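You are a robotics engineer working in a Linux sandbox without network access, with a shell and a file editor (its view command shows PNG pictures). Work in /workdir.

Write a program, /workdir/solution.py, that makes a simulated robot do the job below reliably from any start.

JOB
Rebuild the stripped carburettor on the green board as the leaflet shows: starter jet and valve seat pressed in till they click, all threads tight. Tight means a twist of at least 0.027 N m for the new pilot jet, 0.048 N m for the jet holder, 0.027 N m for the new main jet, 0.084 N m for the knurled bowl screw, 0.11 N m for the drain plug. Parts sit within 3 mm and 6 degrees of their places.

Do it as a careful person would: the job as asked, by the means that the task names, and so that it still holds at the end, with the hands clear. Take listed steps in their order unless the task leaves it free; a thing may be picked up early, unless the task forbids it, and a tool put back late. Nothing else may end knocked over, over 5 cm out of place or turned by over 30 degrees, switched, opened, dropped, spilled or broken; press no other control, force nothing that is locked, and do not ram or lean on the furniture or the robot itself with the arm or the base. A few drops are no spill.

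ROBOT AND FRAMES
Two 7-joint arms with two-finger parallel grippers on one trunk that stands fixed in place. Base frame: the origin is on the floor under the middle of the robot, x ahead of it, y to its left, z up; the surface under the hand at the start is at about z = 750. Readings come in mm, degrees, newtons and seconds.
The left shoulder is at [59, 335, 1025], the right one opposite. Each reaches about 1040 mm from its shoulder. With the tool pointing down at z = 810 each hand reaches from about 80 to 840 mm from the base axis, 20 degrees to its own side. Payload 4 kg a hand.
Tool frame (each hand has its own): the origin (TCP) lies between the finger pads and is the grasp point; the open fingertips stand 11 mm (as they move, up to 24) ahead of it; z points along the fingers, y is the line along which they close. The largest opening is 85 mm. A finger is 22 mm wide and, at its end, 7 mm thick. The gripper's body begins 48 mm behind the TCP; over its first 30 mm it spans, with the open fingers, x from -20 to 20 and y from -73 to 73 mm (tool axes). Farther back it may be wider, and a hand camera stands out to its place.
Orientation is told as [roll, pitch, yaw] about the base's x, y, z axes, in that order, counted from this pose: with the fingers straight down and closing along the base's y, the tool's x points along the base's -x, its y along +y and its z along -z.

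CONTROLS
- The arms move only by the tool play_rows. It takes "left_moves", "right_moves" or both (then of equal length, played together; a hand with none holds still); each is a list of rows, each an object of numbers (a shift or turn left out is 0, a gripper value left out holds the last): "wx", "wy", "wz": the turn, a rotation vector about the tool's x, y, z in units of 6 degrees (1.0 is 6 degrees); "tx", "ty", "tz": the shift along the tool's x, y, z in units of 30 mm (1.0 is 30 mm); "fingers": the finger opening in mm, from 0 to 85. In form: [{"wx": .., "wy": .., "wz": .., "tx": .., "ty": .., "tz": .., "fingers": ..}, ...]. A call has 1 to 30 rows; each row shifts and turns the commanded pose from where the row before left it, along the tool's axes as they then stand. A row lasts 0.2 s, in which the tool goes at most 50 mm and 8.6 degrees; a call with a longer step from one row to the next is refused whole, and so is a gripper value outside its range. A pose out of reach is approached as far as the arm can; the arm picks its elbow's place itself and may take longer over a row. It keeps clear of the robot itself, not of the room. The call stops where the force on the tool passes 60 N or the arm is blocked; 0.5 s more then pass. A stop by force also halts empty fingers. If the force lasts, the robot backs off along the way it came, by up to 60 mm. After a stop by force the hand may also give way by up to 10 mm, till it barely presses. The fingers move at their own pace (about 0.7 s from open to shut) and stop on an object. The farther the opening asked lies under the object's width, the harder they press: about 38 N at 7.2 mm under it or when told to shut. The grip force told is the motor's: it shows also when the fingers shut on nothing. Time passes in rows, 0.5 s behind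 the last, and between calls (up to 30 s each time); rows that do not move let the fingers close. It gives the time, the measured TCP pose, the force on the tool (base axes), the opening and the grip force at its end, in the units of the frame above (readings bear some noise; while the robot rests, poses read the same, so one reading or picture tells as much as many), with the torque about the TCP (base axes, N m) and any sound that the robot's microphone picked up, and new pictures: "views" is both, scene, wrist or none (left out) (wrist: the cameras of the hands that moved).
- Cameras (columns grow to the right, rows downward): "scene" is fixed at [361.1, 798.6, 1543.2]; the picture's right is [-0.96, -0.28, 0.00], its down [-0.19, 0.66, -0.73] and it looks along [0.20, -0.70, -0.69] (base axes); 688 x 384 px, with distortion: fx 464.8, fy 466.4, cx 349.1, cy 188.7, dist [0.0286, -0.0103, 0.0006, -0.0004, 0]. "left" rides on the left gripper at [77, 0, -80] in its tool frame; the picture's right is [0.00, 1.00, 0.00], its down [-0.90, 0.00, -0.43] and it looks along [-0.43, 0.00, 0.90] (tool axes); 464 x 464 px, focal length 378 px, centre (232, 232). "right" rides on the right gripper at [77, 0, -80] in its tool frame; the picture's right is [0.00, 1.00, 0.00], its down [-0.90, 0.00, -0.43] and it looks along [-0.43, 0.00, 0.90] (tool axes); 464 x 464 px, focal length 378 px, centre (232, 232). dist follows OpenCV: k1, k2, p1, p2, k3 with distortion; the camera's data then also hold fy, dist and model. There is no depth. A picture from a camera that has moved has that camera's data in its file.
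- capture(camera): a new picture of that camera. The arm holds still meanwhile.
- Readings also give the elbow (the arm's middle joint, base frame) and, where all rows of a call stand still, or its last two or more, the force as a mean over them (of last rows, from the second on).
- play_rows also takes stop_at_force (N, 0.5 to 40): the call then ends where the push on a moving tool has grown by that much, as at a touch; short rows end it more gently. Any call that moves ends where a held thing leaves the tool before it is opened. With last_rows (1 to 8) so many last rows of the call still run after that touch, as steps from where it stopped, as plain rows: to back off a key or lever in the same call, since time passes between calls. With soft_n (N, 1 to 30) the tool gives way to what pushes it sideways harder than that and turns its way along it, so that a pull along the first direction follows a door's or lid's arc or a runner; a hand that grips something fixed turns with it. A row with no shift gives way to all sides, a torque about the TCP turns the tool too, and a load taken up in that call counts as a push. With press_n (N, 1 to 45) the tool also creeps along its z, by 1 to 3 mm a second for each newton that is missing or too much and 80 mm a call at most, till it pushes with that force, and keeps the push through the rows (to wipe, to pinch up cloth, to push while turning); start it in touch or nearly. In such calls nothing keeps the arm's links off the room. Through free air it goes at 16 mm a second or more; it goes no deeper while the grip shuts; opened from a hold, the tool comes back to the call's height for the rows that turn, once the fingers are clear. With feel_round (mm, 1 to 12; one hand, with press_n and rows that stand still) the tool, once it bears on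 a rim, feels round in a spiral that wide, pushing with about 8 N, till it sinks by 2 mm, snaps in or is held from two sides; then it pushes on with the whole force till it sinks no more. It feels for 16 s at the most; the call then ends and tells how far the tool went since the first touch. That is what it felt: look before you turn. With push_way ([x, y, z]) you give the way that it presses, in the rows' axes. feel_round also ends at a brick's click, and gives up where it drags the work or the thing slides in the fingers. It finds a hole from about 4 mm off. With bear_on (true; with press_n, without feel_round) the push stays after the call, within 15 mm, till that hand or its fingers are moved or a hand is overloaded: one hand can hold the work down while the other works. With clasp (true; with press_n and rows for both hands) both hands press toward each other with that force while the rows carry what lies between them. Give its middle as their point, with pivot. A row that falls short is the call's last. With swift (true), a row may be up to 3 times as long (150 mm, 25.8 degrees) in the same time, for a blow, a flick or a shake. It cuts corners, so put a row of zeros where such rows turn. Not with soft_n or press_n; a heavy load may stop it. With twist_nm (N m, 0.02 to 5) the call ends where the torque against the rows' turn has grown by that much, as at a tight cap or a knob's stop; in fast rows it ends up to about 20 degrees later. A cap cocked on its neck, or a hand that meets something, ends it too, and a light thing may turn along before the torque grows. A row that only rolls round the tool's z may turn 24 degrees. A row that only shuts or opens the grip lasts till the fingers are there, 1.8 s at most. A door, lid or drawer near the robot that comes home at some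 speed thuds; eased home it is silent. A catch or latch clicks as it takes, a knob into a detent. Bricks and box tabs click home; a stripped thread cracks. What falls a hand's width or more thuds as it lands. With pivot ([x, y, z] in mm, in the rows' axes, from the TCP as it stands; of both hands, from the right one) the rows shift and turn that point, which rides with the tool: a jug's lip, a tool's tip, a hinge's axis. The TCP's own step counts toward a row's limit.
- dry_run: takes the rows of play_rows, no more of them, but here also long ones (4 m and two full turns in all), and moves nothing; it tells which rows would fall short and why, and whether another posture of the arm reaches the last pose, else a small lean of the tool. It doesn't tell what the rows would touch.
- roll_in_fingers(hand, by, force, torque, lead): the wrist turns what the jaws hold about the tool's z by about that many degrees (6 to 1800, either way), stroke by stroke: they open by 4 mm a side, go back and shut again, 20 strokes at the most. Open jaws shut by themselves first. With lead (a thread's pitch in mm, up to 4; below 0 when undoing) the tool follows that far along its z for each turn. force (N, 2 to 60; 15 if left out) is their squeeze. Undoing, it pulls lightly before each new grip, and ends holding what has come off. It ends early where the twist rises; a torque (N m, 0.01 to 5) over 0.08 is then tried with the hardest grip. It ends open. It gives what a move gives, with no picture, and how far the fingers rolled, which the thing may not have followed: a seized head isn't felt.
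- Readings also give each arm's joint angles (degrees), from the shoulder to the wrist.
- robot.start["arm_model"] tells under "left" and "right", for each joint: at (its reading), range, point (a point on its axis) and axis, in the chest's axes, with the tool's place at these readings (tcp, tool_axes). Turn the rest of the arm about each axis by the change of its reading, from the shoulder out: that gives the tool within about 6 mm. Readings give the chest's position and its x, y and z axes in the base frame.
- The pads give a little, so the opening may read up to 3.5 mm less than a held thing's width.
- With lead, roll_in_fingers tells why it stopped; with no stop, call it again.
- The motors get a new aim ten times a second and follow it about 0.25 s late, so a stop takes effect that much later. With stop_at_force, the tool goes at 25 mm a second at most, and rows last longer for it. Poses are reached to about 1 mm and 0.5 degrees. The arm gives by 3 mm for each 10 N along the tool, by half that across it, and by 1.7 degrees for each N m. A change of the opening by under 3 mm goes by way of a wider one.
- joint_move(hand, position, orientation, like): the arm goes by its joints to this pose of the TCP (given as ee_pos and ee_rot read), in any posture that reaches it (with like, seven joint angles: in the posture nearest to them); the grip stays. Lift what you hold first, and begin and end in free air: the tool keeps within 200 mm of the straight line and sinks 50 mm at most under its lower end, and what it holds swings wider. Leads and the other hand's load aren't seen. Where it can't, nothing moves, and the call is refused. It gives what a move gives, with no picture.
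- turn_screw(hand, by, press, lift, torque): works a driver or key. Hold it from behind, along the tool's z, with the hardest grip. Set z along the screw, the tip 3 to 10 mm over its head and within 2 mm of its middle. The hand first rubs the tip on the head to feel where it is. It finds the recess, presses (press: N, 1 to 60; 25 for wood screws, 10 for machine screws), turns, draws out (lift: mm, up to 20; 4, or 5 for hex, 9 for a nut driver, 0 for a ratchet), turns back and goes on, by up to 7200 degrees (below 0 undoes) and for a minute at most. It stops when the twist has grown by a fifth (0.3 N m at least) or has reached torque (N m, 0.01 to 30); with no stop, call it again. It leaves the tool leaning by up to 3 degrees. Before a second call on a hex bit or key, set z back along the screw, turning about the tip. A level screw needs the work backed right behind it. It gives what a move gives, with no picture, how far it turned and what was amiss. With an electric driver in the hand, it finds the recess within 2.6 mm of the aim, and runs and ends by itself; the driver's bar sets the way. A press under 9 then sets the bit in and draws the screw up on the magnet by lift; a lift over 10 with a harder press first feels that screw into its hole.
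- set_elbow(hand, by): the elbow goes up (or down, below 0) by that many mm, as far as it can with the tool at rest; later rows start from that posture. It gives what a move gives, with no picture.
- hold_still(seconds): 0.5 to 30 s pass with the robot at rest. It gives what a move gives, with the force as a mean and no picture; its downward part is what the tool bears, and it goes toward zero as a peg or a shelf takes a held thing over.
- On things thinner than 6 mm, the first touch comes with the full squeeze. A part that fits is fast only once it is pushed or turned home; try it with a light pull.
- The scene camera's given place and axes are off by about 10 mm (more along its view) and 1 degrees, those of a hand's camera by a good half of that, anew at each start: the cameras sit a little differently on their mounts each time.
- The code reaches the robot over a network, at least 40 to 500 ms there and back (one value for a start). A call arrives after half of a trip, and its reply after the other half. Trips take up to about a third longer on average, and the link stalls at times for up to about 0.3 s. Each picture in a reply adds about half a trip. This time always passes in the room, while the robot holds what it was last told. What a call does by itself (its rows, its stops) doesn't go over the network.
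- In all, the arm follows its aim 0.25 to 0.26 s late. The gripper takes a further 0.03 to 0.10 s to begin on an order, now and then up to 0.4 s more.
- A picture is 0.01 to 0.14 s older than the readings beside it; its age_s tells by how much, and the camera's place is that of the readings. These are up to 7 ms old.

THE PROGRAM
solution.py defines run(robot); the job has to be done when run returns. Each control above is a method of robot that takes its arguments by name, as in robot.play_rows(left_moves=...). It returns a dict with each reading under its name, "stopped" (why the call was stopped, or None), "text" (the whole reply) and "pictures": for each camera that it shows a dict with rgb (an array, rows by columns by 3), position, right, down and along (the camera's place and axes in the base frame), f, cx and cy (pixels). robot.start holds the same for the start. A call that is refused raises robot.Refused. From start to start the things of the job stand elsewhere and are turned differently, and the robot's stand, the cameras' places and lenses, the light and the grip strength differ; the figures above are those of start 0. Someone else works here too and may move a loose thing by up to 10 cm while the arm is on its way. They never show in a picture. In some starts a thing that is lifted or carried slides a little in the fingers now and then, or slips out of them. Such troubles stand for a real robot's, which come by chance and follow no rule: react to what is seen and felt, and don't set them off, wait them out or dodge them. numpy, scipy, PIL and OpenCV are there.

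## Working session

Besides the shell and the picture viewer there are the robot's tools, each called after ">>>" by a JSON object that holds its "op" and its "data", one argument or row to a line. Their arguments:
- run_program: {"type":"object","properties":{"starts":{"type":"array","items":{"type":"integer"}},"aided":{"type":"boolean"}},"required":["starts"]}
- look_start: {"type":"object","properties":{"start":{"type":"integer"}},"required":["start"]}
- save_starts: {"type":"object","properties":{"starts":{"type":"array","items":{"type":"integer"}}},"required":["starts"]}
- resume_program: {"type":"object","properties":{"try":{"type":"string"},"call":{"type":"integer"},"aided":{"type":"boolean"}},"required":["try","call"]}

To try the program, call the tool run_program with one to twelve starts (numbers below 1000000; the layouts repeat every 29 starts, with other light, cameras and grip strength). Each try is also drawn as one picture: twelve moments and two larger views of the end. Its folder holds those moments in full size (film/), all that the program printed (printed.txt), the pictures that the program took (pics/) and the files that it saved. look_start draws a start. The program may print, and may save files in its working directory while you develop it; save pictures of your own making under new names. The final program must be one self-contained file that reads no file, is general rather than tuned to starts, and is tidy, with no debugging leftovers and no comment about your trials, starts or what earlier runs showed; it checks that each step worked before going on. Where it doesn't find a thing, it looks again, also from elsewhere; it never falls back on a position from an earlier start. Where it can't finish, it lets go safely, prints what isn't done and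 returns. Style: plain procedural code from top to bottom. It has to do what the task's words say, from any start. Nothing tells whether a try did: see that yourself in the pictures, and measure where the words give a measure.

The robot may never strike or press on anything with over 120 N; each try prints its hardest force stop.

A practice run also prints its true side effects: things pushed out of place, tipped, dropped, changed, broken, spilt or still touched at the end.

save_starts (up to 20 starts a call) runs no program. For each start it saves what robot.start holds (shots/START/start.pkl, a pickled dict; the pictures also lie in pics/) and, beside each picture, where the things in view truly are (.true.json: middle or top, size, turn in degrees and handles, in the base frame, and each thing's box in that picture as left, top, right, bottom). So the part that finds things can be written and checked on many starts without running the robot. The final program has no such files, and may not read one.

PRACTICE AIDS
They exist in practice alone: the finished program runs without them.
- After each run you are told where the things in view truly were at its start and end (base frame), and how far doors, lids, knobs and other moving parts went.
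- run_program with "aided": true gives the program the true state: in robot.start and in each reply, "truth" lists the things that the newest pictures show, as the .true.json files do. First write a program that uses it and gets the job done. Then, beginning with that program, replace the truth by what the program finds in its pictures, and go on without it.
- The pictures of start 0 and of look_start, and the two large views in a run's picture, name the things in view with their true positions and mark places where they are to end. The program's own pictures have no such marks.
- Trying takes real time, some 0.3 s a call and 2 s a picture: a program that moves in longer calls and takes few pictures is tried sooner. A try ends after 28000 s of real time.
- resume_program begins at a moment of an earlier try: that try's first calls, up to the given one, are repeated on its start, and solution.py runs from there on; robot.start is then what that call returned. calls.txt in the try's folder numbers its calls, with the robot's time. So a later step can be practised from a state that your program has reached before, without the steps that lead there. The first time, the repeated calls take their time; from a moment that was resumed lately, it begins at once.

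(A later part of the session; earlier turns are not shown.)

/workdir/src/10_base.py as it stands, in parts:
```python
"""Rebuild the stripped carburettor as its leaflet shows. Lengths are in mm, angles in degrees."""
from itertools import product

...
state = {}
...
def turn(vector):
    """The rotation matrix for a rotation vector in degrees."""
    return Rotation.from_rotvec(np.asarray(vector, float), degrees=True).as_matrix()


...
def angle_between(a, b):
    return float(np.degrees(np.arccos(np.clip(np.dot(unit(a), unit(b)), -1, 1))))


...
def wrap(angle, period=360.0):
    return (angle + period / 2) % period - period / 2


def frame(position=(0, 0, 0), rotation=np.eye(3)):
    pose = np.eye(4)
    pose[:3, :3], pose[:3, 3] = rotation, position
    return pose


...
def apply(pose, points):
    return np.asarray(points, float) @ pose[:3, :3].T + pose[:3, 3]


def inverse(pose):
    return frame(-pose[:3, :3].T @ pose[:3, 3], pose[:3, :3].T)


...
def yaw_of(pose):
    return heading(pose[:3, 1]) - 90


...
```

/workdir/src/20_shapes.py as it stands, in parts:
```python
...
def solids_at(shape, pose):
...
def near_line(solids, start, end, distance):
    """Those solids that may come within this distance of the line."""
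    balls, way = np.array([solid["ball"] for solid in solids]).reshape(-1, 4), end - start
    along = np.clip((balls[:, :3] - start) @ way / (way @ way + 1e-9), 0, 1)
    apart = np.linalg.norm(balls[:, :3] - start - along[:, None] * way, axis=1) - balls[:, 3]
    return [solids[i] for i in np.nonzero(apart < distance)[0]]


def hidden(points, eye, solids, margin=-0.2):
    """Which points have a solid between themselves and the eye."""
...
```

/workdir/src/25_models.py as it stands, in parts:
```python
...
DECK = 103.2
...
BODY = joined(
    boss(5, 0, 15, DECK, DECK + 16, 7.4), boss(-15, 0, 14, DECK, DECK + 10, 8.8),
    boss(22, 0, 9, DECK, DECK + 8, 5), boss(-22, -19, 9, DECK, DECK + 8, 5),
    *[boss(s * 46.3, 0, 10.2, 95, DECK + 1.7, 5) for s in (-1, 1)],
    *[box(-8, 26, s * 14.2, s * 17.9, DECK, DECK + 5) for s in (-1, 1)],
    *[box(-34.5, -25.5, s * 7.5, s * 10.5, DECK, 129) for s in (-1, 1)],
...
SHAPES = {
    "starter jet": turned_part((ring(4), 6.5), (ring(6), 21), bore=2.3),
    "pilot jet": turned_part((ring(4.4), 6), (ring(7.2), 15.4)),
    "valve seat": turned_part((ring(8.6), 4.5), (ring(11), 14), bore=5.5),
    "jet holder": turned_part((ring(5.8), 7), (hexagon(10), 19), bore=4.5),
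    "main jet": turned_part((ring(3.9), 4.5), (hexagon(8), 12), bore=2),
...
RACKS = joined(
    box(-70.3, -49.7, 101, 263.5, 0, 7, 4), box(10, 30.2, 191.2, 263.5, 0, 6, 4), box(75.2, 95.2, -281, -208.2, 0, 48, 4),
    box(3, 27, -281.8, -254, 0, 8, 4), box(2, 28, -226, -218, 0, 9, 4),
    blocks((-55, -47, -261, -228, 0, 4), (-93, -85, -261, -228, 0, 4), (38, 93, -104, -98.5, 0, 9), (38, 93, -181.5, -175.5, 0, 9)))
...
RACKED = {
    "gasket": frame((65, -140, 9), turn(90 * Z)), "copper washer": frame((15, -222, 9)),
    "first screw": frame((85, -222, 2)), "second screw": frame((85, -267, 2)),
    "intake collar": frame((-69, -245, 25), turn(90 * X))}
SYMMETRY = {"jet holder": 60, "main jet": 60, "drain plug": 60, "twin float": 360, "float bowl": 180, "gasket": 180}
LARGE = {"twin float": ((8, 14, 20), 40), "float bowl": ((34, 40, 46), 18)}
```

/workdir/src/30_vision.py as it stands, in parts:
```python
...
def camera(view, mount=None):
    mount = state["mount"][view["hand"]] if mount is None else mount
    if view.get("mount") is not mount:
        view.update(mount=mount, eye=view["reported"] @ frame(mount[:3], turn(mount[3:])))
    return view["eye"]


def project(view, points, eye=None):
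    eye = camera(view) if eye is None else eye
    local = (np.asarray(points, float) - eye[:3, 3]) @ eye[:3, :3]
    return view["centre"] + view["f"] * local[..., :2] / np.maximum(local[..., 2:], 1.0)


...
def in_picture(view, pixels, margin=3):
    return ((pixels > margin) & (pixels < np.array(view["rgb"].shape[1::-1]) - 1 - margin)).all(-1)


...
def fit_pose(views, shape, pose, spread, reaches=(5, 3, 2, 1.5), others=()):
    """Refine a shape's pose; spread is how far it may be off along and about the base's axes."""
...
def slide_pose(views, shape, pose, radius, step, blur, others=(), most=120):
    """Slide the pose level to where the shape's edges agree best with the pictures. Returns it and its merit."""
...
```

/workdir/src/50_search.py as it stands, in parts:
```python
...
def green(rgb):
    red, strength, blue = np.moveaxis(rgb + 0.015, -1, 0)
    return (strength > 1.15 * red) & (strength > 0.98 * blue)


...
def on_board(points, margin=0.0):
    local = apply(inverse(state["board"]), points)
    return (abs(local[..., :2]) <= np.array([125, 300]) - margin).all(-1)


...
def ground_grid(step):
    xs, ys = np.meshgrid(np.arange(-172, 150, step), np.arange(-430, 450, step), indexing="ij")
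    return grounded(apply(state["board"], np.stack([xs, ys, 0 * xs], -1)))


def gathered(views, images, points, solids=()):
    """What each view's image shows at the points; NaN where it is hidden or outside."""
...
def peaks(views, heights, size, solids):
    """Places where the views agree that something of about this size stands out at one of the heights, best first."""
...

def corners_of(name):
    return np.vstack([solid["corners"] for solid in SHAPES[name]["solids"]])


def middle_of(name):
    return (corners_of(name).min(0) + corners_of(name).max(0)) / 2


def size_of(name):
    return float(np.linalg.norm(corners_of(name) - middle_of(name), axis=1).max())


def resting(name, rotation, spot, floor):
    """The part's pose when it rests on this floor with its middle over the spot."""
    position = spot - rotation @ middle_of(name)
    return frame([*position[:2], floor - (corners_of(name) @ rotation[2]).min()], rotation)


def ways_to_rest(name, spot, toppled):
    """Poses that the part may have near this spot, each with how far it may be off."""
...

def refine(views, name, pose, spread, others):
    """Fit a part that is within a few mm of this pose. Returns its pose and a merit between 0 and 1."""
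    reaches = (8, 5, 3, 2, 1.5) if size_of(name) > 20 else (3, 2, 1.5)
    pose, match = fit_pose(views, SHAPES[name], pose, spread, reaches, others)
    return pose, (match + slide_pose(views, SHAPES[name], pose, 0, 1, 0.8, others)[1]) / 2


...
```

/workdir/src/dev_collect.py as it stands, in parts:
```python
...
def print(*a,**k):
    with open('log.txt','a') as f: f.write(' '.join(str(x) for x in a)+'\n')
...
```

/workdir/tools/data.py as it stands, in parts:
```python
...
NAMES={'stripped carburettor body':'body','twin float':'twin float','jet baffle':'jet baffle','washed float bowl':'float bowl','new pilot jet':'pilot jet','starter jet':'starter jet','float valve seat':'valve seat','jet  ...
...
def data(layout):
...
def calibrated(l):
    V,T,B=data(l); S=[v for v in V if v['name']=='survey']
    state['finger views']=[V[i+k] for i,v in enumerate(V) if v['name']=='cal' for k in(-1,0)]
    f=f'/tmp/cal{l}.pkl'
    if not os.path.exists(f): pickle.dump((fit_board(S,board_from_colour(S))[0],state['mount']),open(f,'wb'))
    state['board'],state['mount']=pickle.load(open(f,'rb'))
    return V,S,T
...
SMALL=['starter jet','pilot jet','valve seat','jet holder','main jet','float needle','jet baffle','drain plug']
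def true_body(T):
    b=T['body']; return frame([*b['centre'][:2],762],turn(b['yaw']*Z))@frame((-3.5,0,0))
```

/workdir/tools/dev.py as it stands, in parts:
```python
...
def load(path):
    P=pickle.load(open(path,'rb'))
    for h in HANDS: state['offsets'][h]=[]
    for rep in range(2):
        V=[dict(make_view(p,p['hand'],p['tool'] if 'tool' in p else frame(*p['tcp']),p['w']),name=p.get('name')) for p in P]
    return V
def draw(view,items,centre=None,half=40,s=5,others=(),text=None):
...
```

View /workdir/v/a.png

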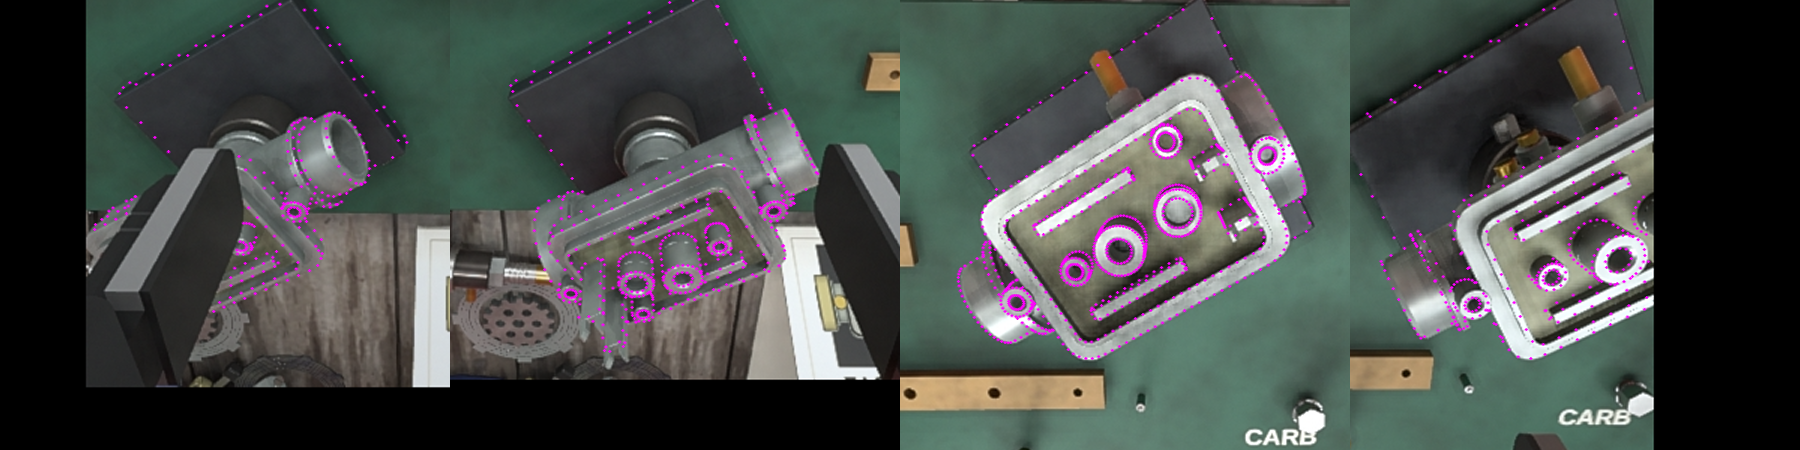

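```bash
cd /workdir; python3 - <<'E'
p='/workdir/src/50_search.py'; s=open(p).read()
a=s.index('def refine(')
s=s[:a]+'''def showing(views, spot, others, most=4):
    """The views that show this spot best."""
    clear = [view for view in views if in_picture(view, project(view, spot), 12)
             and not hidden(spot[None], camera(view)[:3, 3], view["gripper"] + others, 2).any()]
    return sorted(clear, key=lambda view: np.linalg.norm(project(view, spot) - view["centre"]))[:most]


def refine(views, name, pose, spread, others):
    """Fit a part that is within a few mm of this pose. Returns its pose and a merit between 0 and 1."""
    reaches = (8, 5, 3, 2, 1.5) if size_of(name) > 20 else (3, 2, 1.5)
    pose, match = fit_pose(views, SHAPES[name], pose, spread, reaches, others)
    return pose, (match + slide_pose(views, SHAPES[name], pose, 0, 1, 0.8, others, 400)[1]) / 2


def recognise(views, name, spots, radius, toppled, others, most=3):
    """The likeliest poses of the part near these spots, as (merit, pose), best first and one for each place."""
    step, blur = (3.0, 2.5) if size_of(name) > 20 else (1.0, 0.8)
    tries = []
    for spot in spots:
        near = showing(views, spot, others)
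        here = [(*slide_pose(near, SHAPES[name], pose, radius, step, blur, (), 80), spread, near)
                for pose, spread in ways_to_rest(name, spot, toppled) if near]
        tries += sorted(here, key=lambda t: -t[1])[:3]
    fits = [refine(near, name, pose, spread, others)[::-1]
            for pose, agreement, spread, near in sorted(tries, key=lambda t: -t[1])[:3 * most] if agreement > 0.05]
    results = []
    for merit, pose in sorted(fits, key=lambda fit: -fit[0]):
        if all(apart(name, pose, name, other) > 0 for _, other in results):
            results.append((merit, pose))
    return results


def body_from_survey(views):
    """The body's stand lies in a large patch of the board that no view shows green."""
    grid = ground_grid(2.0)
    seen_green = np.nansum(gathered(views, [green(view["rgb"]) for view in views], grid + 8 * Z), 0) > 0.5
    covered = ndimage.binary_closing(~seen_green & on_board(grid, 3), iterations=2)
    patches, count = ndimage.label(ndimage.binary_opening(covered, np.hypot(*np.ogrid[-12:13, -12:13]) <= 12))
    tries = []
    for patch in range(1, count + 1):
        place = grid[patches == patch].mean(0)
        near = showing(views, place + DECK * Z, [], 5)
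        tries += [(*slide_pose(near, BODY, frame(place, turn(yaw * Z)), 44, 3, 3.0), near) for yaw in range(0, 360, 6)]
    fits = [fit_pose(near, BODY, pose, [4, 4, 0.1, 0.01, 0.01, 4], (9, 6, 4, 2, 1.5))
            for pose, _, near in sorted(tries, key=lambda t: -t[1])[:4]]
    return max(fits, key=lambda fit: fit[1], default=(None, 0.0))


def search(views, names, others):
    """For each part the poses in which the views may show it, as (merit, pose), best first."""
    spots = [spot for spot, _ in peaks(views, (4, 8, 12), 10, others)]
    found = {}
    for name in [name for name in names if name in LARGE]:
        heights, size, radius = LARGE[name]
        places = [spot for spot, _ in peaks(views, heights, size, others)[:14]]
        found[name] = recognise(views, name, places, radius, False, others)
        if not found[name] or found[name][0][0] < 0.52:
            found[name] = sorted(found[name] + recognise(views, name, places, radius, True, others), key=lambda f: -f[0])
        if found[name] and found[name][0][0] > 0.45:
            others = others + solids_at(SHAPES[name], found[name][0][1])
    small = [name for name in names if name not in LARGE]
    for name in small:
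        found[name] = recognise(views, name, spots[:110], 10 if size_of(name) > 12 else 4, False, others)
    return found
'''
s=s.replace('''def resting(''','''def centre(name, pose):
    return apply(pose, middle_of(name))


def apart(name, pose, other, other_pose):
    """How far two parts' middles are from being too near for both to be real."""
    return np.linalg.norm((centre(name, pose) - centre(other, other_pose))[:2]) - max(size_of(name), size_of(other)) / 2 - 2


def resting(''')
s=s.replace("def corners_of(name):","@cache\ndef corners_of(name):").replace("def middle_of(name):","@cache\ndef middle_of(name):").replace("def size_of(name):","@cache\ndef size_of(name):")
open(p,'w').write(s)
p='/workdir/src/10_base.py'; s=open(p).read()
s=s.replace("from itertools import product","from functools import cache\nfrom itertools import product")
open(p,'w').write(s)
p='/workdir/src/25_models.py'; s=open(p).read()
s=s.replace('((8, 14, 20), 40)','((8, 14, 20), 40, 30)').replace('((34, 40, 46), 18)','((34, 40, 46), 18, 12)')
open(p,'w').write(s)
E
cat > /tmp/a.py <<'E'
exec(open('/workdir/tools/data.py').read())
def err(n,p,T):
    return np.linalg.norm(apply(p,middle_of(n))-T[n]['centre'])
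for l in eval(sys.argv[1]):
    V,S,T=calibrated(l); t0=time.time()
    Bp,m=body_from_survey(S); e=inverse(true_body(T))@Bp
    out=['%d body %.1f %.1f m%.2f %.0fs'%(l,np.linalg.norm(e[:2,3]),wrap(yaw_of(e)),m,time.time()-t0)]
    sol=solids_at(RACKS,state['board'])+solids_at(BODY,Bp)
    for n,p in RACKED.items(): sol+=solids_at(SHAPES[n],state['board']@p)
    F=search(S,list(LARGE)+SMALL,sol)
    pickle.dump((F,Bp),open(f'/tmp/F{l}.pkl','wb'))
    for n,R in F.items():
        k=[i for i,r in enumerate(R) if err(n,r[1],T)<5]; bad=[r[0] for r in R if err(n,r[1],T)>=5]
        out.append('%s%s %s/%.0f'%(n.replace('float ','').replace('jet ','')[:4],'T' if T[n]['tilt']>3 else '','%.0f%s'%(100*R[k[0]][0],'#%d'%k[0] if k[0] else '') if k else '--',100*max(bad+[0])))
    print(' | '.join(out),'%.0fs'%(time.time()-t0),flush=True)
E
export OMP_NUM_THREADS=1 OPENBLAS_NUM_THREADS=1; timeout 560 python3 /tmp/a.py "range(0,29,2)" > /tmp/o0 2>&1 & OMP_NUM_THREADS=1 OPENBLAS_NUM_THREADS=1 timeout 560 python3 /tmp/a.py "range(1,29,2)" > /tmp/o1 2>&1; wait; cat /tmp/o0 /tmp/o1 | sort -n
```

```text
0 body 0.8 0.2 m0.47 2s | twinT 48/41 | bowl 62/26 | star 51/36 | pilo 55/44 | valv 56/45 | hold 54/41 | main 56/48 | need 40/40 | baff 44/32 | drai 56/43 22s
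1 body 0.2 -0.1 m0.49 2s | twin 56/35 | bowlT 52/28 | star 56/38 | pilo 54/45 | valv 47/39 | hold 58/37 | main 58/42 | need 34#1/38 | baff 37/34 | drai 42/32 19s
2 body 0.4 0.6 m0.60 1s | twinT 59/36 | bowlT 52/36 | star 58/44 | pilo 62/52 | valv 72/46 | hold 60/48 | main 63/49 | need 50/44 | baff 78/34 | drai 46#1/49 27s
3 body 0.4 -0.1 m0.56 2s | twin 62/34 | bowl 63/30 | star 64/37 | pilo 60/49 | valv 70/51 | hold 64/46 | main 68/48 | need 49#1/55 | baff 76/35 | drai --/47 16s
4 body 0.6 0.1 m0.51 2s | twin 63/32 | bowl 66/25 | star 57/42 | pilo 65/50 | valv 68/40 | hold 66/43 | main 59/49 | need 45/40 | baff 41/32 | drai 53/45 15s
5 body 0.9 -0.0 m0.60 1s | twinT 59/33 | bowl 64/24 | star 63/39 | pilo 62/47 | valv 69/47 | hold 66/39 | main 64/45 | need 42#1/45 | baff 47/26 | drai --/48 24s
6 body 1.1 0.2 m0.60 2s | twin 60/34 | bowlT 59/31 | star 66/39 | pilo 64/50 | valv 70/43 | hold 61/44 | main 62/51 | need 45#1/45 | baff 61/29 | drai --/42 19s
7 body 0.8 0.4 m0.54 3s | twin 59/26 | bowl 59/25 | star 64/31 | pilo 57/46 | valv 67/39 | hold 60/45 | main 63/47 | need 43/42 | baff 40/29 | drai --/30 17s
8 body 0.3 0.0 m0.56 2s | twin 63/39 | bowl 63/30 | star 62/42 | pilo 69/50 | valv 74/44 | hold 66/44 | main 64/53 | need 53/46 | baff 47/32 | drai 55/37 17s
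9 body 0.9 -0.0 m0.54 2s | twin 61/26 | bowl 65/28 | star 62/39 | piloT --/45 | valv --/38 | hold 61/45 | mainT 43#1/46 | need 43/41 | baff 47/33 | drai --/47 17s
10 body 0.4 -0.0 m0.61 3s | twin 59/27 | bowl 64/27 | star 55/42 | pilo 61/48 | valv 61/46 | hold 63/42 | main 63/53 | need 46/40 | baff 40/30 | drai --/48 20s
11 body 0.5 -0.1 m0.57 2s | twin 59/37 | bowl 64/28 | star 64/43 | pilo 66/47 | valv 69/44 | hold 66/45 | main 60/51 | need 47/42 | baff 42/28 | drai --/44 18s
12 body 0.6 -0.0 m0.51 2s | twin 59/33 | bowl 67/26 | star 58/38 | pilo 56/47 | valv 65/46 | hold 65/38 | main 68/46 | need 44/39 | baff 66/32 | drai 53/42 16s
13 body 1.1 0.3 m0.37 3s | twin 50/38 | bowl 38/37 | star 40/28 | piloT --/43 | valv 63/45 | hold 58/37 | main 51/48 | need 41/35 | baff 69/33 | drai --/40 26s
14 body 0.5 0.1 m0.58 2s | twinT 61/34 | bowl 65/25 | star 63/43 | pilo 65/49 | valv 68/41 | hold 65/46 | main 63/53 | needT --/47 | baff 65/34 | drai 59/41 21s
15 body 0.5 -0.1 m0.56 3s | twin 53/27 | bowl 63/31 | star 51/41 | pilo 60/50 | valv 66/46 | hold 60/47 | main 51/49 | need 49/42 | baff 40/29 | drai --/42 18s
16 body 0.4 0.4 m0.61 2s | twinT 58/49 | bowlT 60/36 | star 64/42 | pilo 69/49 | valv 71/41 | hold 65/46 | main 64/47 | need 49/43 | baff 60/34 | drai 64/40 32s
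17 body 1.1 -0.3 m0.57 1s | twin 55/29 | bowl 64/23 | star 56/38 | pilo 61/44 | valv 69/46 | hold 58/42 | main 59/47 | need 39#1/41 | baff 47/33 | drai 61/46 18s
18 body 0.5 -0.6 m0.56 2s | twin 61/23 | bowl 61/25 | star 65/38 | pilo 57/52 | valv 62/38 | holdT --/44 | main 65/45 | need 37#1/43 | baff 40/28 | drai --/44 18s
19 body 0.6 -0.4 m0.61 3s | twin 62/34 | bowl 59/28 | star 68/42 | piloT --/48 | valv 74/46 | hold 65/45 | main 64/48 | need 50/43 | baff 84/29 | drai 50/46 22s
20 body 0.4 -0.1 m0.57 2s | twin 60/37 | bowlT 52/36 | star 57/42 | pilo 61/48 | valv 64/46 | hold 62/41 | main 66/48 | need 54/43 | baff 76/34 | drai 56/48 20s
21 body 0.7 0.2 m0.57 2s | twin 57/28 | bowlT 56/33 | star 69/40 | pilo 65/53 | valvT 34#2/44 | hold 61/41 | main 65/39 | need 47/45 | baff 75/30 | drai --/46 21s
22 body 0.6 0.3 m0.57 2s | twin 51/36 | bowl 66/25 | star 51/40 | pilo 64/49 | valv 63/45 | hold 58/42 | main 46#1/49 | need 41#1/42 | baff 77/43 | drai 65/48 21s
23 body 0.5 -0.0 m0.47 2s | twinT 64/37 | bowlT 47/36 | star 59/39 | pilo 59/49 | valv 70/49 | hold 66/44 | main 61/49 | need 45/40 | baff 69/32 | drai --/42 25s
24 body 0.5 0.4 m0.57 1s | twin 63/32 | bowl 65/30 | star 60/41 | pilo 65/53 | valvT 36#2/45 | hold 67/32 | main 66/40 | need 51/45 | baff 80/31 | drai --/46 14s
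25 body 0.9 0.7 m0.46 3s | twin 52/47 | bowl 55/14 | star 53/37 | pilo 56/45 | valv 60/44 | hold 55/38 | main 55/48 | need --/37 | baff 42/32 | drai 44/35 20s
26 body 0.9 0.4 m0.51 2s | twinT 59/42 | bowl 69/27 | star 58/42 | pilo 60/43 | valv 69/44 | hold 70/44 | main 64/51 | need 37#2/41 | baff 47/32 | drai --/48 20s
27 body 0.5 -0.1 m0.62 2s | twin 59/30 | bowl 64/31 | star 61/41 | pilo 63/51 | valv 69/46 | hold 66/45 | main 57/49 | need 42#1/42 | baff 71/32 | drai --/44 16s
28 body 0.9 -0.0 m0.57 2s | twin 52/37 | bowl 58/27 | star 51/38 | pilo 54/51 | valvT --/39 | hold 59/34 | main 65/49 | need 39/35 | baff 45/35 | drai 49/44 16s
```

```bash
cd /workdir; cat > /tmp/b.py <<'E'
exec(open('/workdir/tools/data.py').read())
for l in eval(sys.argv[1]):
    V,S,T=calibrated(l); F,Bp=pickle.load(open(f'/tmp/F{l}.pkl','rb'))
    sol=solids_at(RACKS,state['board'])+solids_at(BODY,Bp)
    for n,p in RACKED.items(): sol+=solids_at(SHAPES[n],state['board']@p)
    for n in LARGE: sol+=solids_at(SHAPES[n],F[n][0][1])
    out=[]
    for hs,size in (((4,8,12),10),((9,13,17),17),((14,18),13),((8,13,18),22)):
        P=peaks(S,hs,size,sol); o=''
        for n in('jet baffle','drain plug'):
            d=[np.linalg.norm((p-T[n]['centre'])[:2]) for p,s in P]; k=[i for i,x in enumerate(d) if x<10]
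            o+=' #%3d %.0f n%d'%(k[0],d[k[0]],len(showing(S,P[k[0]][0],sol))) if k else ' --        '
        out.append(o)
    print(l,' |'.join(out))
E
export OMP_NUM_THREADS=1 OPENBLAS_NUM_THREADS=1; python3 /tmp/b.py "range(0,29,2)" > /tmp/o0 2>&1 & OMP_NUM_THREADS=1 OPENBLAS_NUM_THREADS=1 python3 /tmp/b.py "range(1,29,2)" > /tmp/o1 2>&1; wait; cat /tmp/o0 /tmp/o1 | sort -n
```

```text
0  #  4 9 n4 # 10 7 n4 | #  2 5 n4 #  7 5 n4 | #  3 6 n4 #  8 4 n4 | #  2 2 n4 #  5 5 n4
1  #  4 8 n4 # 12 6 n4 | #  0 4 n4 # 15 4 n4 | #  2 6 n4 # 16 3 n4 | #  0 0 n4 # 14 3 n4
2  #  5 6 n4 #  6 7 n4 | #  6 3 n4 #  2 2 n4 | #  5 3 n4 #  3 4 n4 | #  6 1 n4 #  0 1 n4
3  #  3 8 n4 #  2 6 n4 | #  2 5 n4 #  0 1 n4 | #  3 4 n4 #  0 3 n4 | #  1 1 n4 #  0 1 n4
4  #  6 7 n4 # 11 6 n4 | #  2 4 n4 #  3 7 n4 | #  5 5 n4 #  4 3 n4 | #  2 4 n4 #  3 4 n4
5  #  4 6 n4 # 10 7 n4 | #  0 1 n4 #  6 6 n4 | #  0 3 n4 #  8 7 n4 | #  0 2 n4 #  5 5 n4
6  #  3 7 n4 # 13 6 n4 | #  2 6 n4 #  8 2 n4 | #  3 5 n4 # 11 2 n4 | #  1 4 n4 #  8 2 n4
7  #  5 9 n4 # 13 6 n4 | #  2 6 n4 #  8 6 n4 | #  3 7 n4 #  8 6 n4 | #  0 4 n4 #  6 4 n4
8  #  5 8 n4 # 14 7 n4 | #  2 4 n4 # 11 1 n4 | #  4 5 n4 # 13 4 n4 | #  2 3 n4 #  9 1 n4
9  #  3 7 n4 # 21 7 n4 | #  1 3 n4 #  7 1 n4 | #  2 5 n4 #  8 1 n4 | #  0 1 n4 #  7 1 n4
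10  #  6 8 n4 # 14 7 n4 | #  1 6 n4 #  7 5 n4 | #  5 7 n4 # 11 8 n4 | #  0 3 n4 #  7 4 n4
11  #  4 9 n4 # 18 9 n4 | #  1 4 n4 # 11 6 n4 | #  3 5 n4 # 13 8 n4 | #  0 3 n4 # 11 4 n4
12  # 16 8 n4 # 17 5 n4 | #  6 3 n4 #  9 1 n4 | # 10 8 n4 #  9 2 n4 | #  6 6 n4 #  8 1 n4
13  #  5 8 n4 #  6 6 n4 | #  4 3 n4 #  2 4 n4 | #  5 2 n4 #  3 4 n4 | #  3 1 n4 #  2 3 n4
14  #  5 8 n4 #  6 7 n4 | #  2 4 n4 #  0 2 n4 | #  4 1 n4 #  0 2 n4 | #  1 2 n4 #  0 1 n4
15  # 14 8 n4 # 57 7 n4 | #  5 10 n4 # 28 4 n4 | #  9 6 n4 # 29 3 n4 | #  4 7 n4 # 23 1 n4
16  #  8 7 n4 #  4 6 n4 | #  4 3 n4 #  0 1 n4 | #  7 4 n4 #  0 3 n4 | #  3 3 n4 #  0 1 n4
17  #  4 8 n4 #  9 6 n4 | #  2 4 n4 #  3 4 n4 | #  2 4 n4 #  4 4 n4 | #  0 1 n4 #  4 3 n4
18  #  2 7 n4 #  8 7 n4 | #  0 3 n4 #  6 4 n4 | #  3 4 n4 #  6 5 n4 | #  0 2 n4 #  5 4 n4
19  #  1 6 n4 #  6 7 n4 | #  1 3 n4 #  0 1 n4 | #  1 3 n4 #  0 2 n4 | #  0 2 n4 #  1 1 n4
20  # 11 5 n4 #  8 6 n4 | #  8 7 n4 #  0 2 n4 | #  9 5 n4 #  3 5 n4 | #  6 4 n4 #  0 1 n4
21  # 13 5 n4 #  5 7 n4 | #  7 2 n4 #  4 5 n4 | #  8 3 n4 #  5 7 n4 | #  6 2 n4 #  4 4 n4
22  # 11 5 n4 #  4 6 n4 | #  4 2 n4 #  0 2 n4 | #  7 2 n4 #  2 3 n4 | #  3 4 n4 #  0 1 n4
23  #  7 7 n4 # 14 8 n4 | #  5 3 n4 #  6 4 n4 | #  8 2 n4 #  6 5 n4 | #  5 3 n4 #  8 3 n4
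24  #  4 6 n4 # 13 6 n4 | #  1 4 n4 #  9 3 n4 | #  4 6 n4 # 11 3 n4 | #  0 3 n4 #  8 1 n4
25  #  6 8 n4 # 30 3 n4 | #  3 7 n4 # 10 2 n4 | #  4 7 n4 # 11 3 n4 | #  1 5 n4 # 11 1 n4
26  #  4 8 n4 # 28 7 n4 | #  1 5 n4 # 13 6 n4 | #  4 5 n4 # 18 5 n4 | #  1 3 n4 # 12 6 n4
27  #  6 2 n4 #  5 7 n4 | #  3 2 n4 #  2 3 n4 | #  4 1 n4 #  6 6 n4 | #  2 2 n4 #  1 2 n4
28  #  4 8 n4 # 11 5 n4 | #  3 3 n4 #  7 3 n4 | #  4 4 n4 #  5 5 n4 | #  0 2 n4 # 11 3 n4
```

```bash
cd /workdir; python3 - <<'E'
p='/workdir/src/25_models.py'; s=open(p).read()
a=s.index('LARGE = ')
s=s[:a]+'''LARGE = ("float bowl", "twin float")
# How a loose part stands out in the survey: at which heights, how wide, how far off its middle, among how many spots.
SIGHTING = {"float bowl": ((34, 40, 46), 18, 12, 14), "twin float": ((8, 14, 20), 40, 30, 14),
            **dict.fromkeys(("jet baffle", "drain plug"), ((8, 13, 18), 22, 8, 35)),
            **dict.fromkeys(("starter jet", "pilot jet", "valve seat", "jet holder", "main jet", "float needle"),
                            ((4, 8, 12), 10, 5, 110))}
'''
open(p,'w').write(s)
p='/workdir/src/50_search.py'; s=open(p).read()
a=s.index('def search(')
s=s[:a]+'''def likeliest(guesses):
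    """One guess for each part, the best ones first, and no two in one place."""
    chosen = {}
    for merit, name, pose in sorted(guesses, key=lambda guess: -guess[0]):
        if name not in chosen and all(apart(name, pose, other, where) > 0 for other, (_, where) in chosen.items()):
            chosen[name] = merit, pose
    return chosen


def search(views, names, others):
    """Guesses (merit, name, pose) at where these parts are: upright first, then toppled if that fits poorly."""
    guesses, spots = [], {}
    for toppled in (False, True):
        for name in names:
            chosen = likeliest(guesses)
            if chosen.get(name, [0])[0] < 0.56:
                heights, size, radius, count = SIGHTING[name]
                sure = [solid for other, (merit, pose) in chosen.items() if merit > 0.52 and other != name
                        for solid in solids_at(SHAPES[other], pose)]
                if size not in spots:
                    spots[size] = [spot for spot, _ in peaks(views, heights, size, others)[:count]]
                free = [spot for spot in spots[size] if not near_line(sure, spot, spot, -2)][:30 if toppled else None]
                guesses += [(merit, name, pose) for merit, pose in
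                            recognise(views, name, free, radius + 3 * toppled, toppled, others)]
    return guesses
'''
open(p,'w').write(s)
E
cat > /tmp/a.py <<'E'
exec(open('/workdir/tools/data.py').read())
def err(n,p,T):
    return np.linalg.norm(apply(p,middle_of(n))-T[n]['centre'])
for l in eval(sys.argv[1]):
    V,S,T=calibrated(l); t0=time.time()
    Bp=true_body(T); out=[str(l)]
    sol=solids_at(RACKS,state['board'])+solids_at(BODY,Bp)
    for n,p in RACKED.items(): sol+=solids_at(SHAPES[n],state['board']@p)
    G=search(S,list(SIGHTING),sol); C=likeliest(G)
    pickle.dump((G,Bp),open(f'/tmp/F{l}.pkl','wb'))
    for n in SIGHTING:
        R=sorted([(m,p) for m,k,p in G if k==n and all(apart(n,p,o,w)>0 or mm<m for o,(mm,w) in C.items() if o!=n)],key=lambda r:-r[0])
        k=[i for i,r in enumerate(R) if err(n,r[1],T)<5]; bad=[r[0] for r in R if err(n,r[1],T)>=5]
        out.append('%s%s %s/%.0f'%(n.replace('float ','').replace('jet ','')[:4],'T' if T[n]['tilt']>3 else '','%.0f%s'%(100*R[k[0]][0],'#%d'%k[0] if k[0] else '') if k else '--',100*max(bad+[0])))
    print(' | '.join(out),'%.0fs'%(time.time()-t0),flush=True)
E
export OMP_NUM_THREADS=1 OPENBLAS_NUM_THREADS=1; timeout 570 python3 /tmp/a.py "range(0,29,2)" > /tmp/o0 2>&1 & OMP_NUM_THREADS=1 OPENBLAS_NUM_THREADS=1 timeout 570 python3 /tmp/a.py "range(1,29,2)" > /tmp/o1 2>&1; wait; cat /tmp/o0 /tmp/o1 | sort -n
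```

```text
0 | bowl 62/26 | twinT 48/37 | baff 67/40 | drai 59/31 | star 51/36 | pilo 55/37 | valv 56/47 | hold 54/46 | main 56/41 | need 44/41 31s
1 | bowlT 52/43 | twin 56/44 | baff 68/24 | drai 43/37 | star 56/31 | pilo 54/31 | valv 49/45 | hold 58/23 | main 58/0 | need 34#2/40 36s
2 | bowlT 52/44 | twinT 59/36 | baff 78/26 | drai 58/30 | star 58/31 | pilo 62/29 | valv 72/27 | hold 60/0 | main 63/27 | need 53/42 24s
3 | bowl 63/30 | twin 62/35 | baff 83/24 | drai 64/28 | star 64/30 | pilo 60/35 | valv 70/33 | hold 64/33 | main 68/38 | need 39#2/47 15s
4 | bowl 66/25 | twin 63/32 | baff 80/35 | drai 57/34 | star 57/26 | pilo 65/29 | valv 68/32 | hold 66/29 | main 59/28 | need 49/41 15s
5 | bowl 64/24 | twinT 59/35 | baff 80/25 | drai 57/33 | star 63/24 | pilo 62/28 | valv 69/29 | hold 66/38 | main 64/30 | need 45/43 21s
6 | bowlT 59/36 | twin 60/34 | baff 78/28 | drai 50/41 | star 66/32 | pilo 64/35 | valv 70/28 | hold 61/0 | main 62/38 | need 45/43 22s
7 | bowl 59/25 | twin 59/26 | baff 74/23 | drai 59/34 | star 64/28 | pilo 57/28 | valv 67/30 | hold 60/32 | main 63/27 | need 43/35 15s
8 | bowl 63/30 | twin 63/39 | baff 82/38 | drai 55#1/63 | star 62/34 | pilo 69/34 | valv 74/30 | hold 66/33 | main 64/38 | need 55/45 18s
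9 | bowl 65/28 | twin 61/26 | baff 75/30 | drai 50/42 | star 62/32 | piloT 58/40 | valv 62/52 | hold 59/0 | mainT 61/46 | need 43#2/44 24s
10 | bowl 64/27 | twin 59/27 | baff 69/27 | drai 58/33 | star 55/42 | pilo 61/30 | valv 61/30 | hold 63/0 | main 63/29 | need 49/37 18s
11 | bowl 64/28 | twin 59/37 | baff 78/28 | drai 54/39 | star 64/31 | pilo 66/29 | valv 69/32 | hold 66/31 | main 59/29 | need 50/37 19s
12 | bowl 67/26 | twin 59/33 | baff 66/22 | drai 52/39 | star 58/27 | pilo 55/36 | valv 65/31 | hold 65/23 | main 68/27 | need 48/41 22s
13 | bowl 38/37 | twin 50/35 | baff 69/26 | drai 48/36 | star 40/32 | piloT 45/43 | valv 63/39 | hold 58/25 | main 51#1/55 | need 42/33 37s
14 | bowl 65/25 | twinT 61/34 | baff 80/31 | drai 64/37 | star 63/43 | pilo 65/36 | valv 68/27 | hold 65/32 | main 63/27 | needT --/46 23s
15 | bowl 63/31 | twin 53/50 | baff 67/31 | drai 49/34 | star 51/36 | pilo 60/26 | valv 66/29 | hold 60/0 | main 51/47 | need 51/35 33s
16 | bowlT 60/46 | twinT 58/49 | baff 74/26 | drai 65/33 | star 64/32 | pilo 69/29 | valv 71/28 | hold 65/25 | main 64/28 | need 51/34 28s
17 | bowl 64/23 | twin 55/32 | baff 78/23 | drai 62/31 | star 56/45 | pilo 61/28 | valv 69/29 | hold 58/0 | main 59/35 | need 47/35 23s
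18 | bowl 61/25 | twin 61/23 | baff 71/24 | drai 56/0 | star 65/32 | pilo 56/35 | valv 62/31 | holdT 52/38 | main 65/25 | need 37#2/47 19s
19 | bowl 59/28 | twin 62/34 | baff 84/30 | drai 65/29 | star 68/29 | piloT 54/39 | valv 74/31 | hold 65/32 | main 64/28 | need 52/38 18s
20 | bowlT 52/46 | twin 60/37 | baff 76/26 | drai 57/27 | star 57/25 | pilo 61/30 | valv 64/27 | hold 62/0 | main 66/0 | need 56/42 20s
21 | bowlT 56/35 | twin 57/28 | baff 75/29 | drai 60/30 | star 69/28 | pilo 65/32 | valvT 34#4/42 | hold 61/0 | main 65/30 | need 54/36 21s
22 | bowl 66/25 | twin 51/36 | baff 77/23 | drai 65/0 | star 51/40 | pilo 64/29 | valv 63/33 | hold 58/35 | main 47/39 | need 47/45 21s
23 | bowlT 47/45 | twinT 64/37 | baff 75/24 | drai 51/37 | star 59/31 | pilo 59/31 | valv 70/28 | hold 66/0 | main 61/26 | need 49/41 26s
24 | bowl 65/30 | twin 63/32 | baff 81/28 | drai 52/49 | star 60/29 | pilo 65/29 | valvT 56#1/59 | hold 67/32 | main 66/30 | need 54/45 19s
25 | bowl 55/23 | twin 52/50 | baff 71/32 | drai 45/36 | star 53#1/61 | pilo 56/30 | valv 60/28 | hold 55/40 | main 55/36 | need 37#1/39 32s
26 | bowl 69/27 | twinT 59/42 | baff 73/30 | drai 55/46 | star 58/34 | pilo 60/30 | valv 69/36 | hold 70/38 | main 64/34 | need 37#4/41 21s
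27 | bowl 64/31 | twin 59/30 | baff 71/23 | drai 57/30 | star 61/31 | pilo 63/35 | valv 69/30 | hold 66/27 | main 57/37 | need 42#1/45 15s
28 | bowl 58/27 | twin 52/43 | baff 70/27 | drai 49/35 | star 51/39 | pilo 54/38 | valvT --/58 | hold 59/0 | main 65/34 | need 42/38 30s
```

```bash
cd /workdir; cat > /tmp/b.py <<'E'
exec(open('/workdir/tools/data.py').read())
rows=[]
for l,n in ((8,'drain plug'),(13,'main jet'),(24,'valve seat'),(25,'starter jet'),(28,'valve seat'),(13,'float bowl')):
    V,S,T=calibrated(l); G,Bp=pickle.load(open(f'/tmp/F{l}.pkl','rb'))
    m,p=likeliest(G)[n]
    vs=showing(S,centre(n,p),solids_at(BODY,Bp))
    print(l,n,apply(inverse(state['board']),centre(n,p)),angle_between(p[:3,2],Z),len(vs),state['mount'])
    h=20 if n!='float bowl' else 80
    ims=[draw(v,[(SHAPES[n],p)],half=h,s=100/h,text='%d %s'%(l,n)) for v in vs]; ims+=[ims[0]*0]*(4-len(ims))
    rows.append(np.hstack(ims))
cv2.imwrite('/workdir/v/a.png',np.vstack([np.hstack(rows[i:i+2]) for i in(0,2,4)]))
rows=[]
for l,n in ((21,'valve seat'),(24,'valve seat'),(28,'valve seat'),(14,'float needle'),(26,'float needle'),(18,'float needle')):
    V,S,T=calibrated(l); c=np.array(T[n]['centre'])
    vs=showing(S,c,[])[:2]+[v for v in V if NAMES.get(v['name'])==n]
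    rows.append(np.hstack([draw(v,[],c,half=20 if v['name']=='survey' else 40,s=5 if v['name']=='survey' else 2.5,text='%d %s'%(l,n)) for v in vs]))
cv2.imwrite('/workdir/v/b.png',np.vstack([np.hstack(rows[i:i+2]) for i in(0,2,4)]))
E
python3 /tmp/b.py
```

```text
8 drain plug [  93.02 -239.78    8.59] 90.18681059868238 4 {'left': array([-2.75, -0.47, -3.99, -0.2 , -0.28, -0.13]), 'right': array([-5.31,  1.09, -7.84, -0.34, -0.03, -0.16])}
13 main jet [  25.61 -274.42    2.22] 101.92804586775019 4 {'left': array([-4.68, -7.7 , 10.77, -0.44, -0.27, -0.12]), 'right': array([ 0.61,  6.39, -6.76, -0.53,  0.02,  0.35])}
24 valve seat [ 127.32 -211.12    5.82] 93.244485250996 2 {'left': array([ 5.22, -1.04, -6.37, -0.14, -0.25,  0.5 ]), 'right': array([ 2.47,  3.15, -3.95, -0.21, -0.05, -0.  ])}
25 starter jet [-167.45   12.87   -8.21] 88.61879290592188 0 {'left': array([ 0.91,  3.21, -2.24,  0.1 , -0.54,  0.52]), 'right': array([-0.78, -2.47,  1.23, -0.12, -0.22, -0.17])}Traceback (most recent call last):
  File "/tmp/b.py", line 9, in <module>
    ims=[draw(v,[(SHAPES[n],p)],half=h,s=100/h,text='%d %s'%(l,n)) for v in vs]; ims+=[ims[0]*0]*(4-len(ims))
                                                                                       ~~~^^^
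IndexError: list index out of range
```

View /workdir/v/a.png

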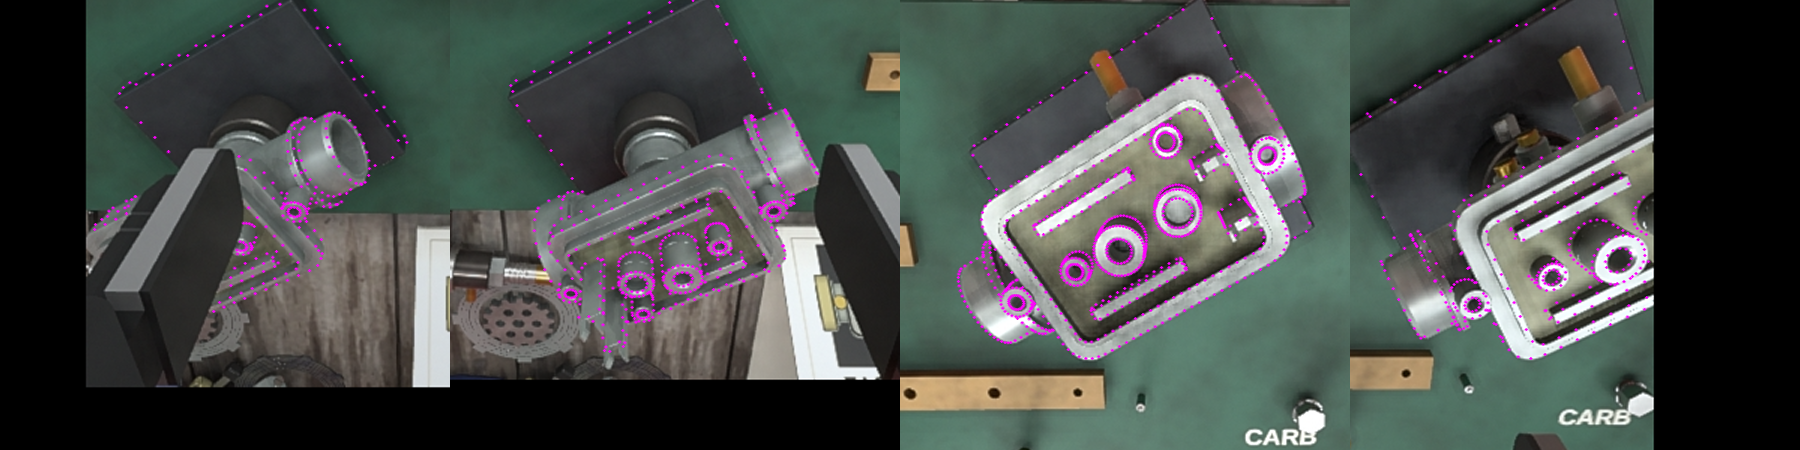

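View /workdir/v/b.png

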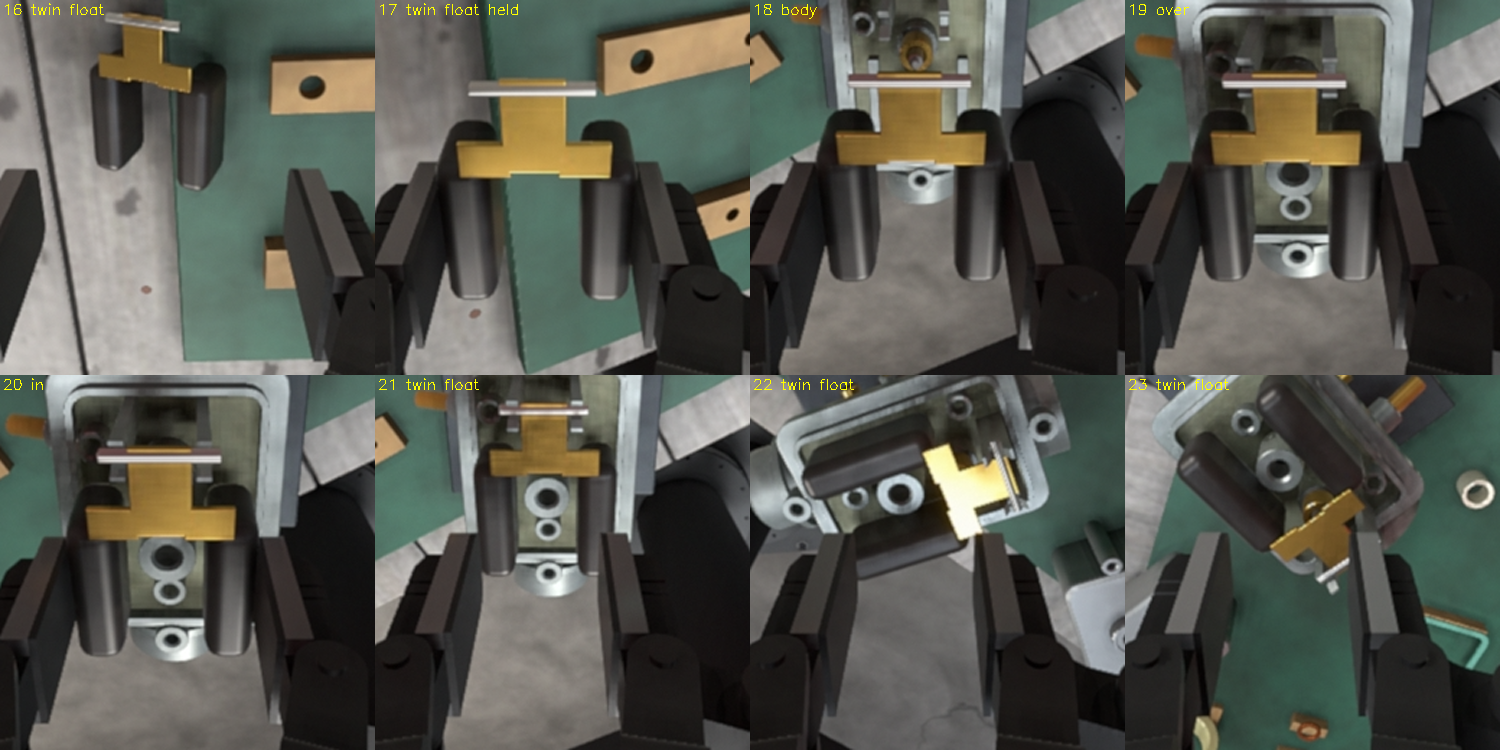

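```bash
cd /workdir; python3 - <<'E'
p='/workdir/src/50_search.py'; s=open(p).read()
s=s.replace('''        if all(apart(name, pose, name, other) > 0 for _, other in results):''','''        if (len(showing(views, centre(name, pose), others)) >= min(2, len(views))
                and all(apart(name, pose, name, other) > 0 for _, other in results)):''')
open(p,'w').write(s)
E
cat > /tmp/b.py <<'E'
exec(open('/workdir/tools/data.py').read())
rows=[]
for l,n in ((21,'valve seat'),(24,'valve seat'),(28,'valve seat'),(14,'float needle'),(26,'float needle'),(13,'starter jet')):
    V,S,T=calibrated(l); c=np.array(T[n]['centre']); F,Bp=pickle.load(open(f'/tmp/F{l}.pkl','rb'))
    sol=solids_at(RACKS,state['board'])+solids_at(BODY,Bp)
    P=peaks(S,(4,8,12),10,sol); print(l,[(i,np.round(p-c)) for i,(p,s) in enumerate(P) if np.linalg.norm((p-c)[:2])<12],T[n])
    vs=showing(S,c,[])[:2]+[v for v in V if NAMES.get(v['name'])==n]
    rows.append(np.hstack([draw(v,[],c,half=20 if v['name']=='survey' else 40,s=5 if v['name']=='survey' else 2.5,text='%d %s'%(l,n)) for v in vs]))
cv2.imwrite('/workdir/v/b.png',np.vstack([np.hstack(rows[i:i+2]) for i in(0,2,4)]))
E
python3 /tmp/b.py
```

```text
21 [(9, array([-3., -2., -1.]))] {'name': 'float valve seat', 'centre': [495.0, 113.0, 755.0], 'size': [11.0, 11.0, 14.0], 'yaw': 92.0, 'tilt': 90, 'foot_top_z': [748.0, 763.0]}
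24 [(4, array([-3.,  1.,  7.]))] {'name': 'float valve seat', 'centre': [394.0, 100.0, 755.0], 'size': [11.0, 11.0, 14.0], 'yaw': -90.0, 'tilt': 90, 'foot_top_z': [749.0, 762.0]}
28 [(3, array([-2.,  4., -1.]))] {'name': 'float valve seat', 'centre': [701.0, 326.0, 755.0], 'size': [11.0, 11.0, 14.0], 'yaw': 179.0, 'tilt': 90, 'foot_top_z': [748.0, 763.0]}
14 [(60, array([ 2., -0.,  4.]))] {'name': 'float needle', 'centre': [411.0, -9.0, 758.0], 'size': [5.0, 5.0, 16.0], 'yaw': -169.0, 'tilt': 21, 'foot_top_z': [749.0, 766.0]}
26 [(56, array([ 1., -1., -4.]))] {'name': 'float needle', 'centre': [656.0, 400.0, 758.0], 'size': [5.0, 5.0, 16.0], 'yaw': 109.0, 'tilt': 0, 'foot_top_z': [750.0, 766.0]}
13 [(13, array([-1., -1.,  2.]))] {'name': 'starter jet', 'centre': [495.0, -16.0, 760.0], 'size': [6.0, 6.0, 21.0], 'yaw': 87.0, 'tilt': 0, 'foot_top_z': [750.0, 771.0]}
```

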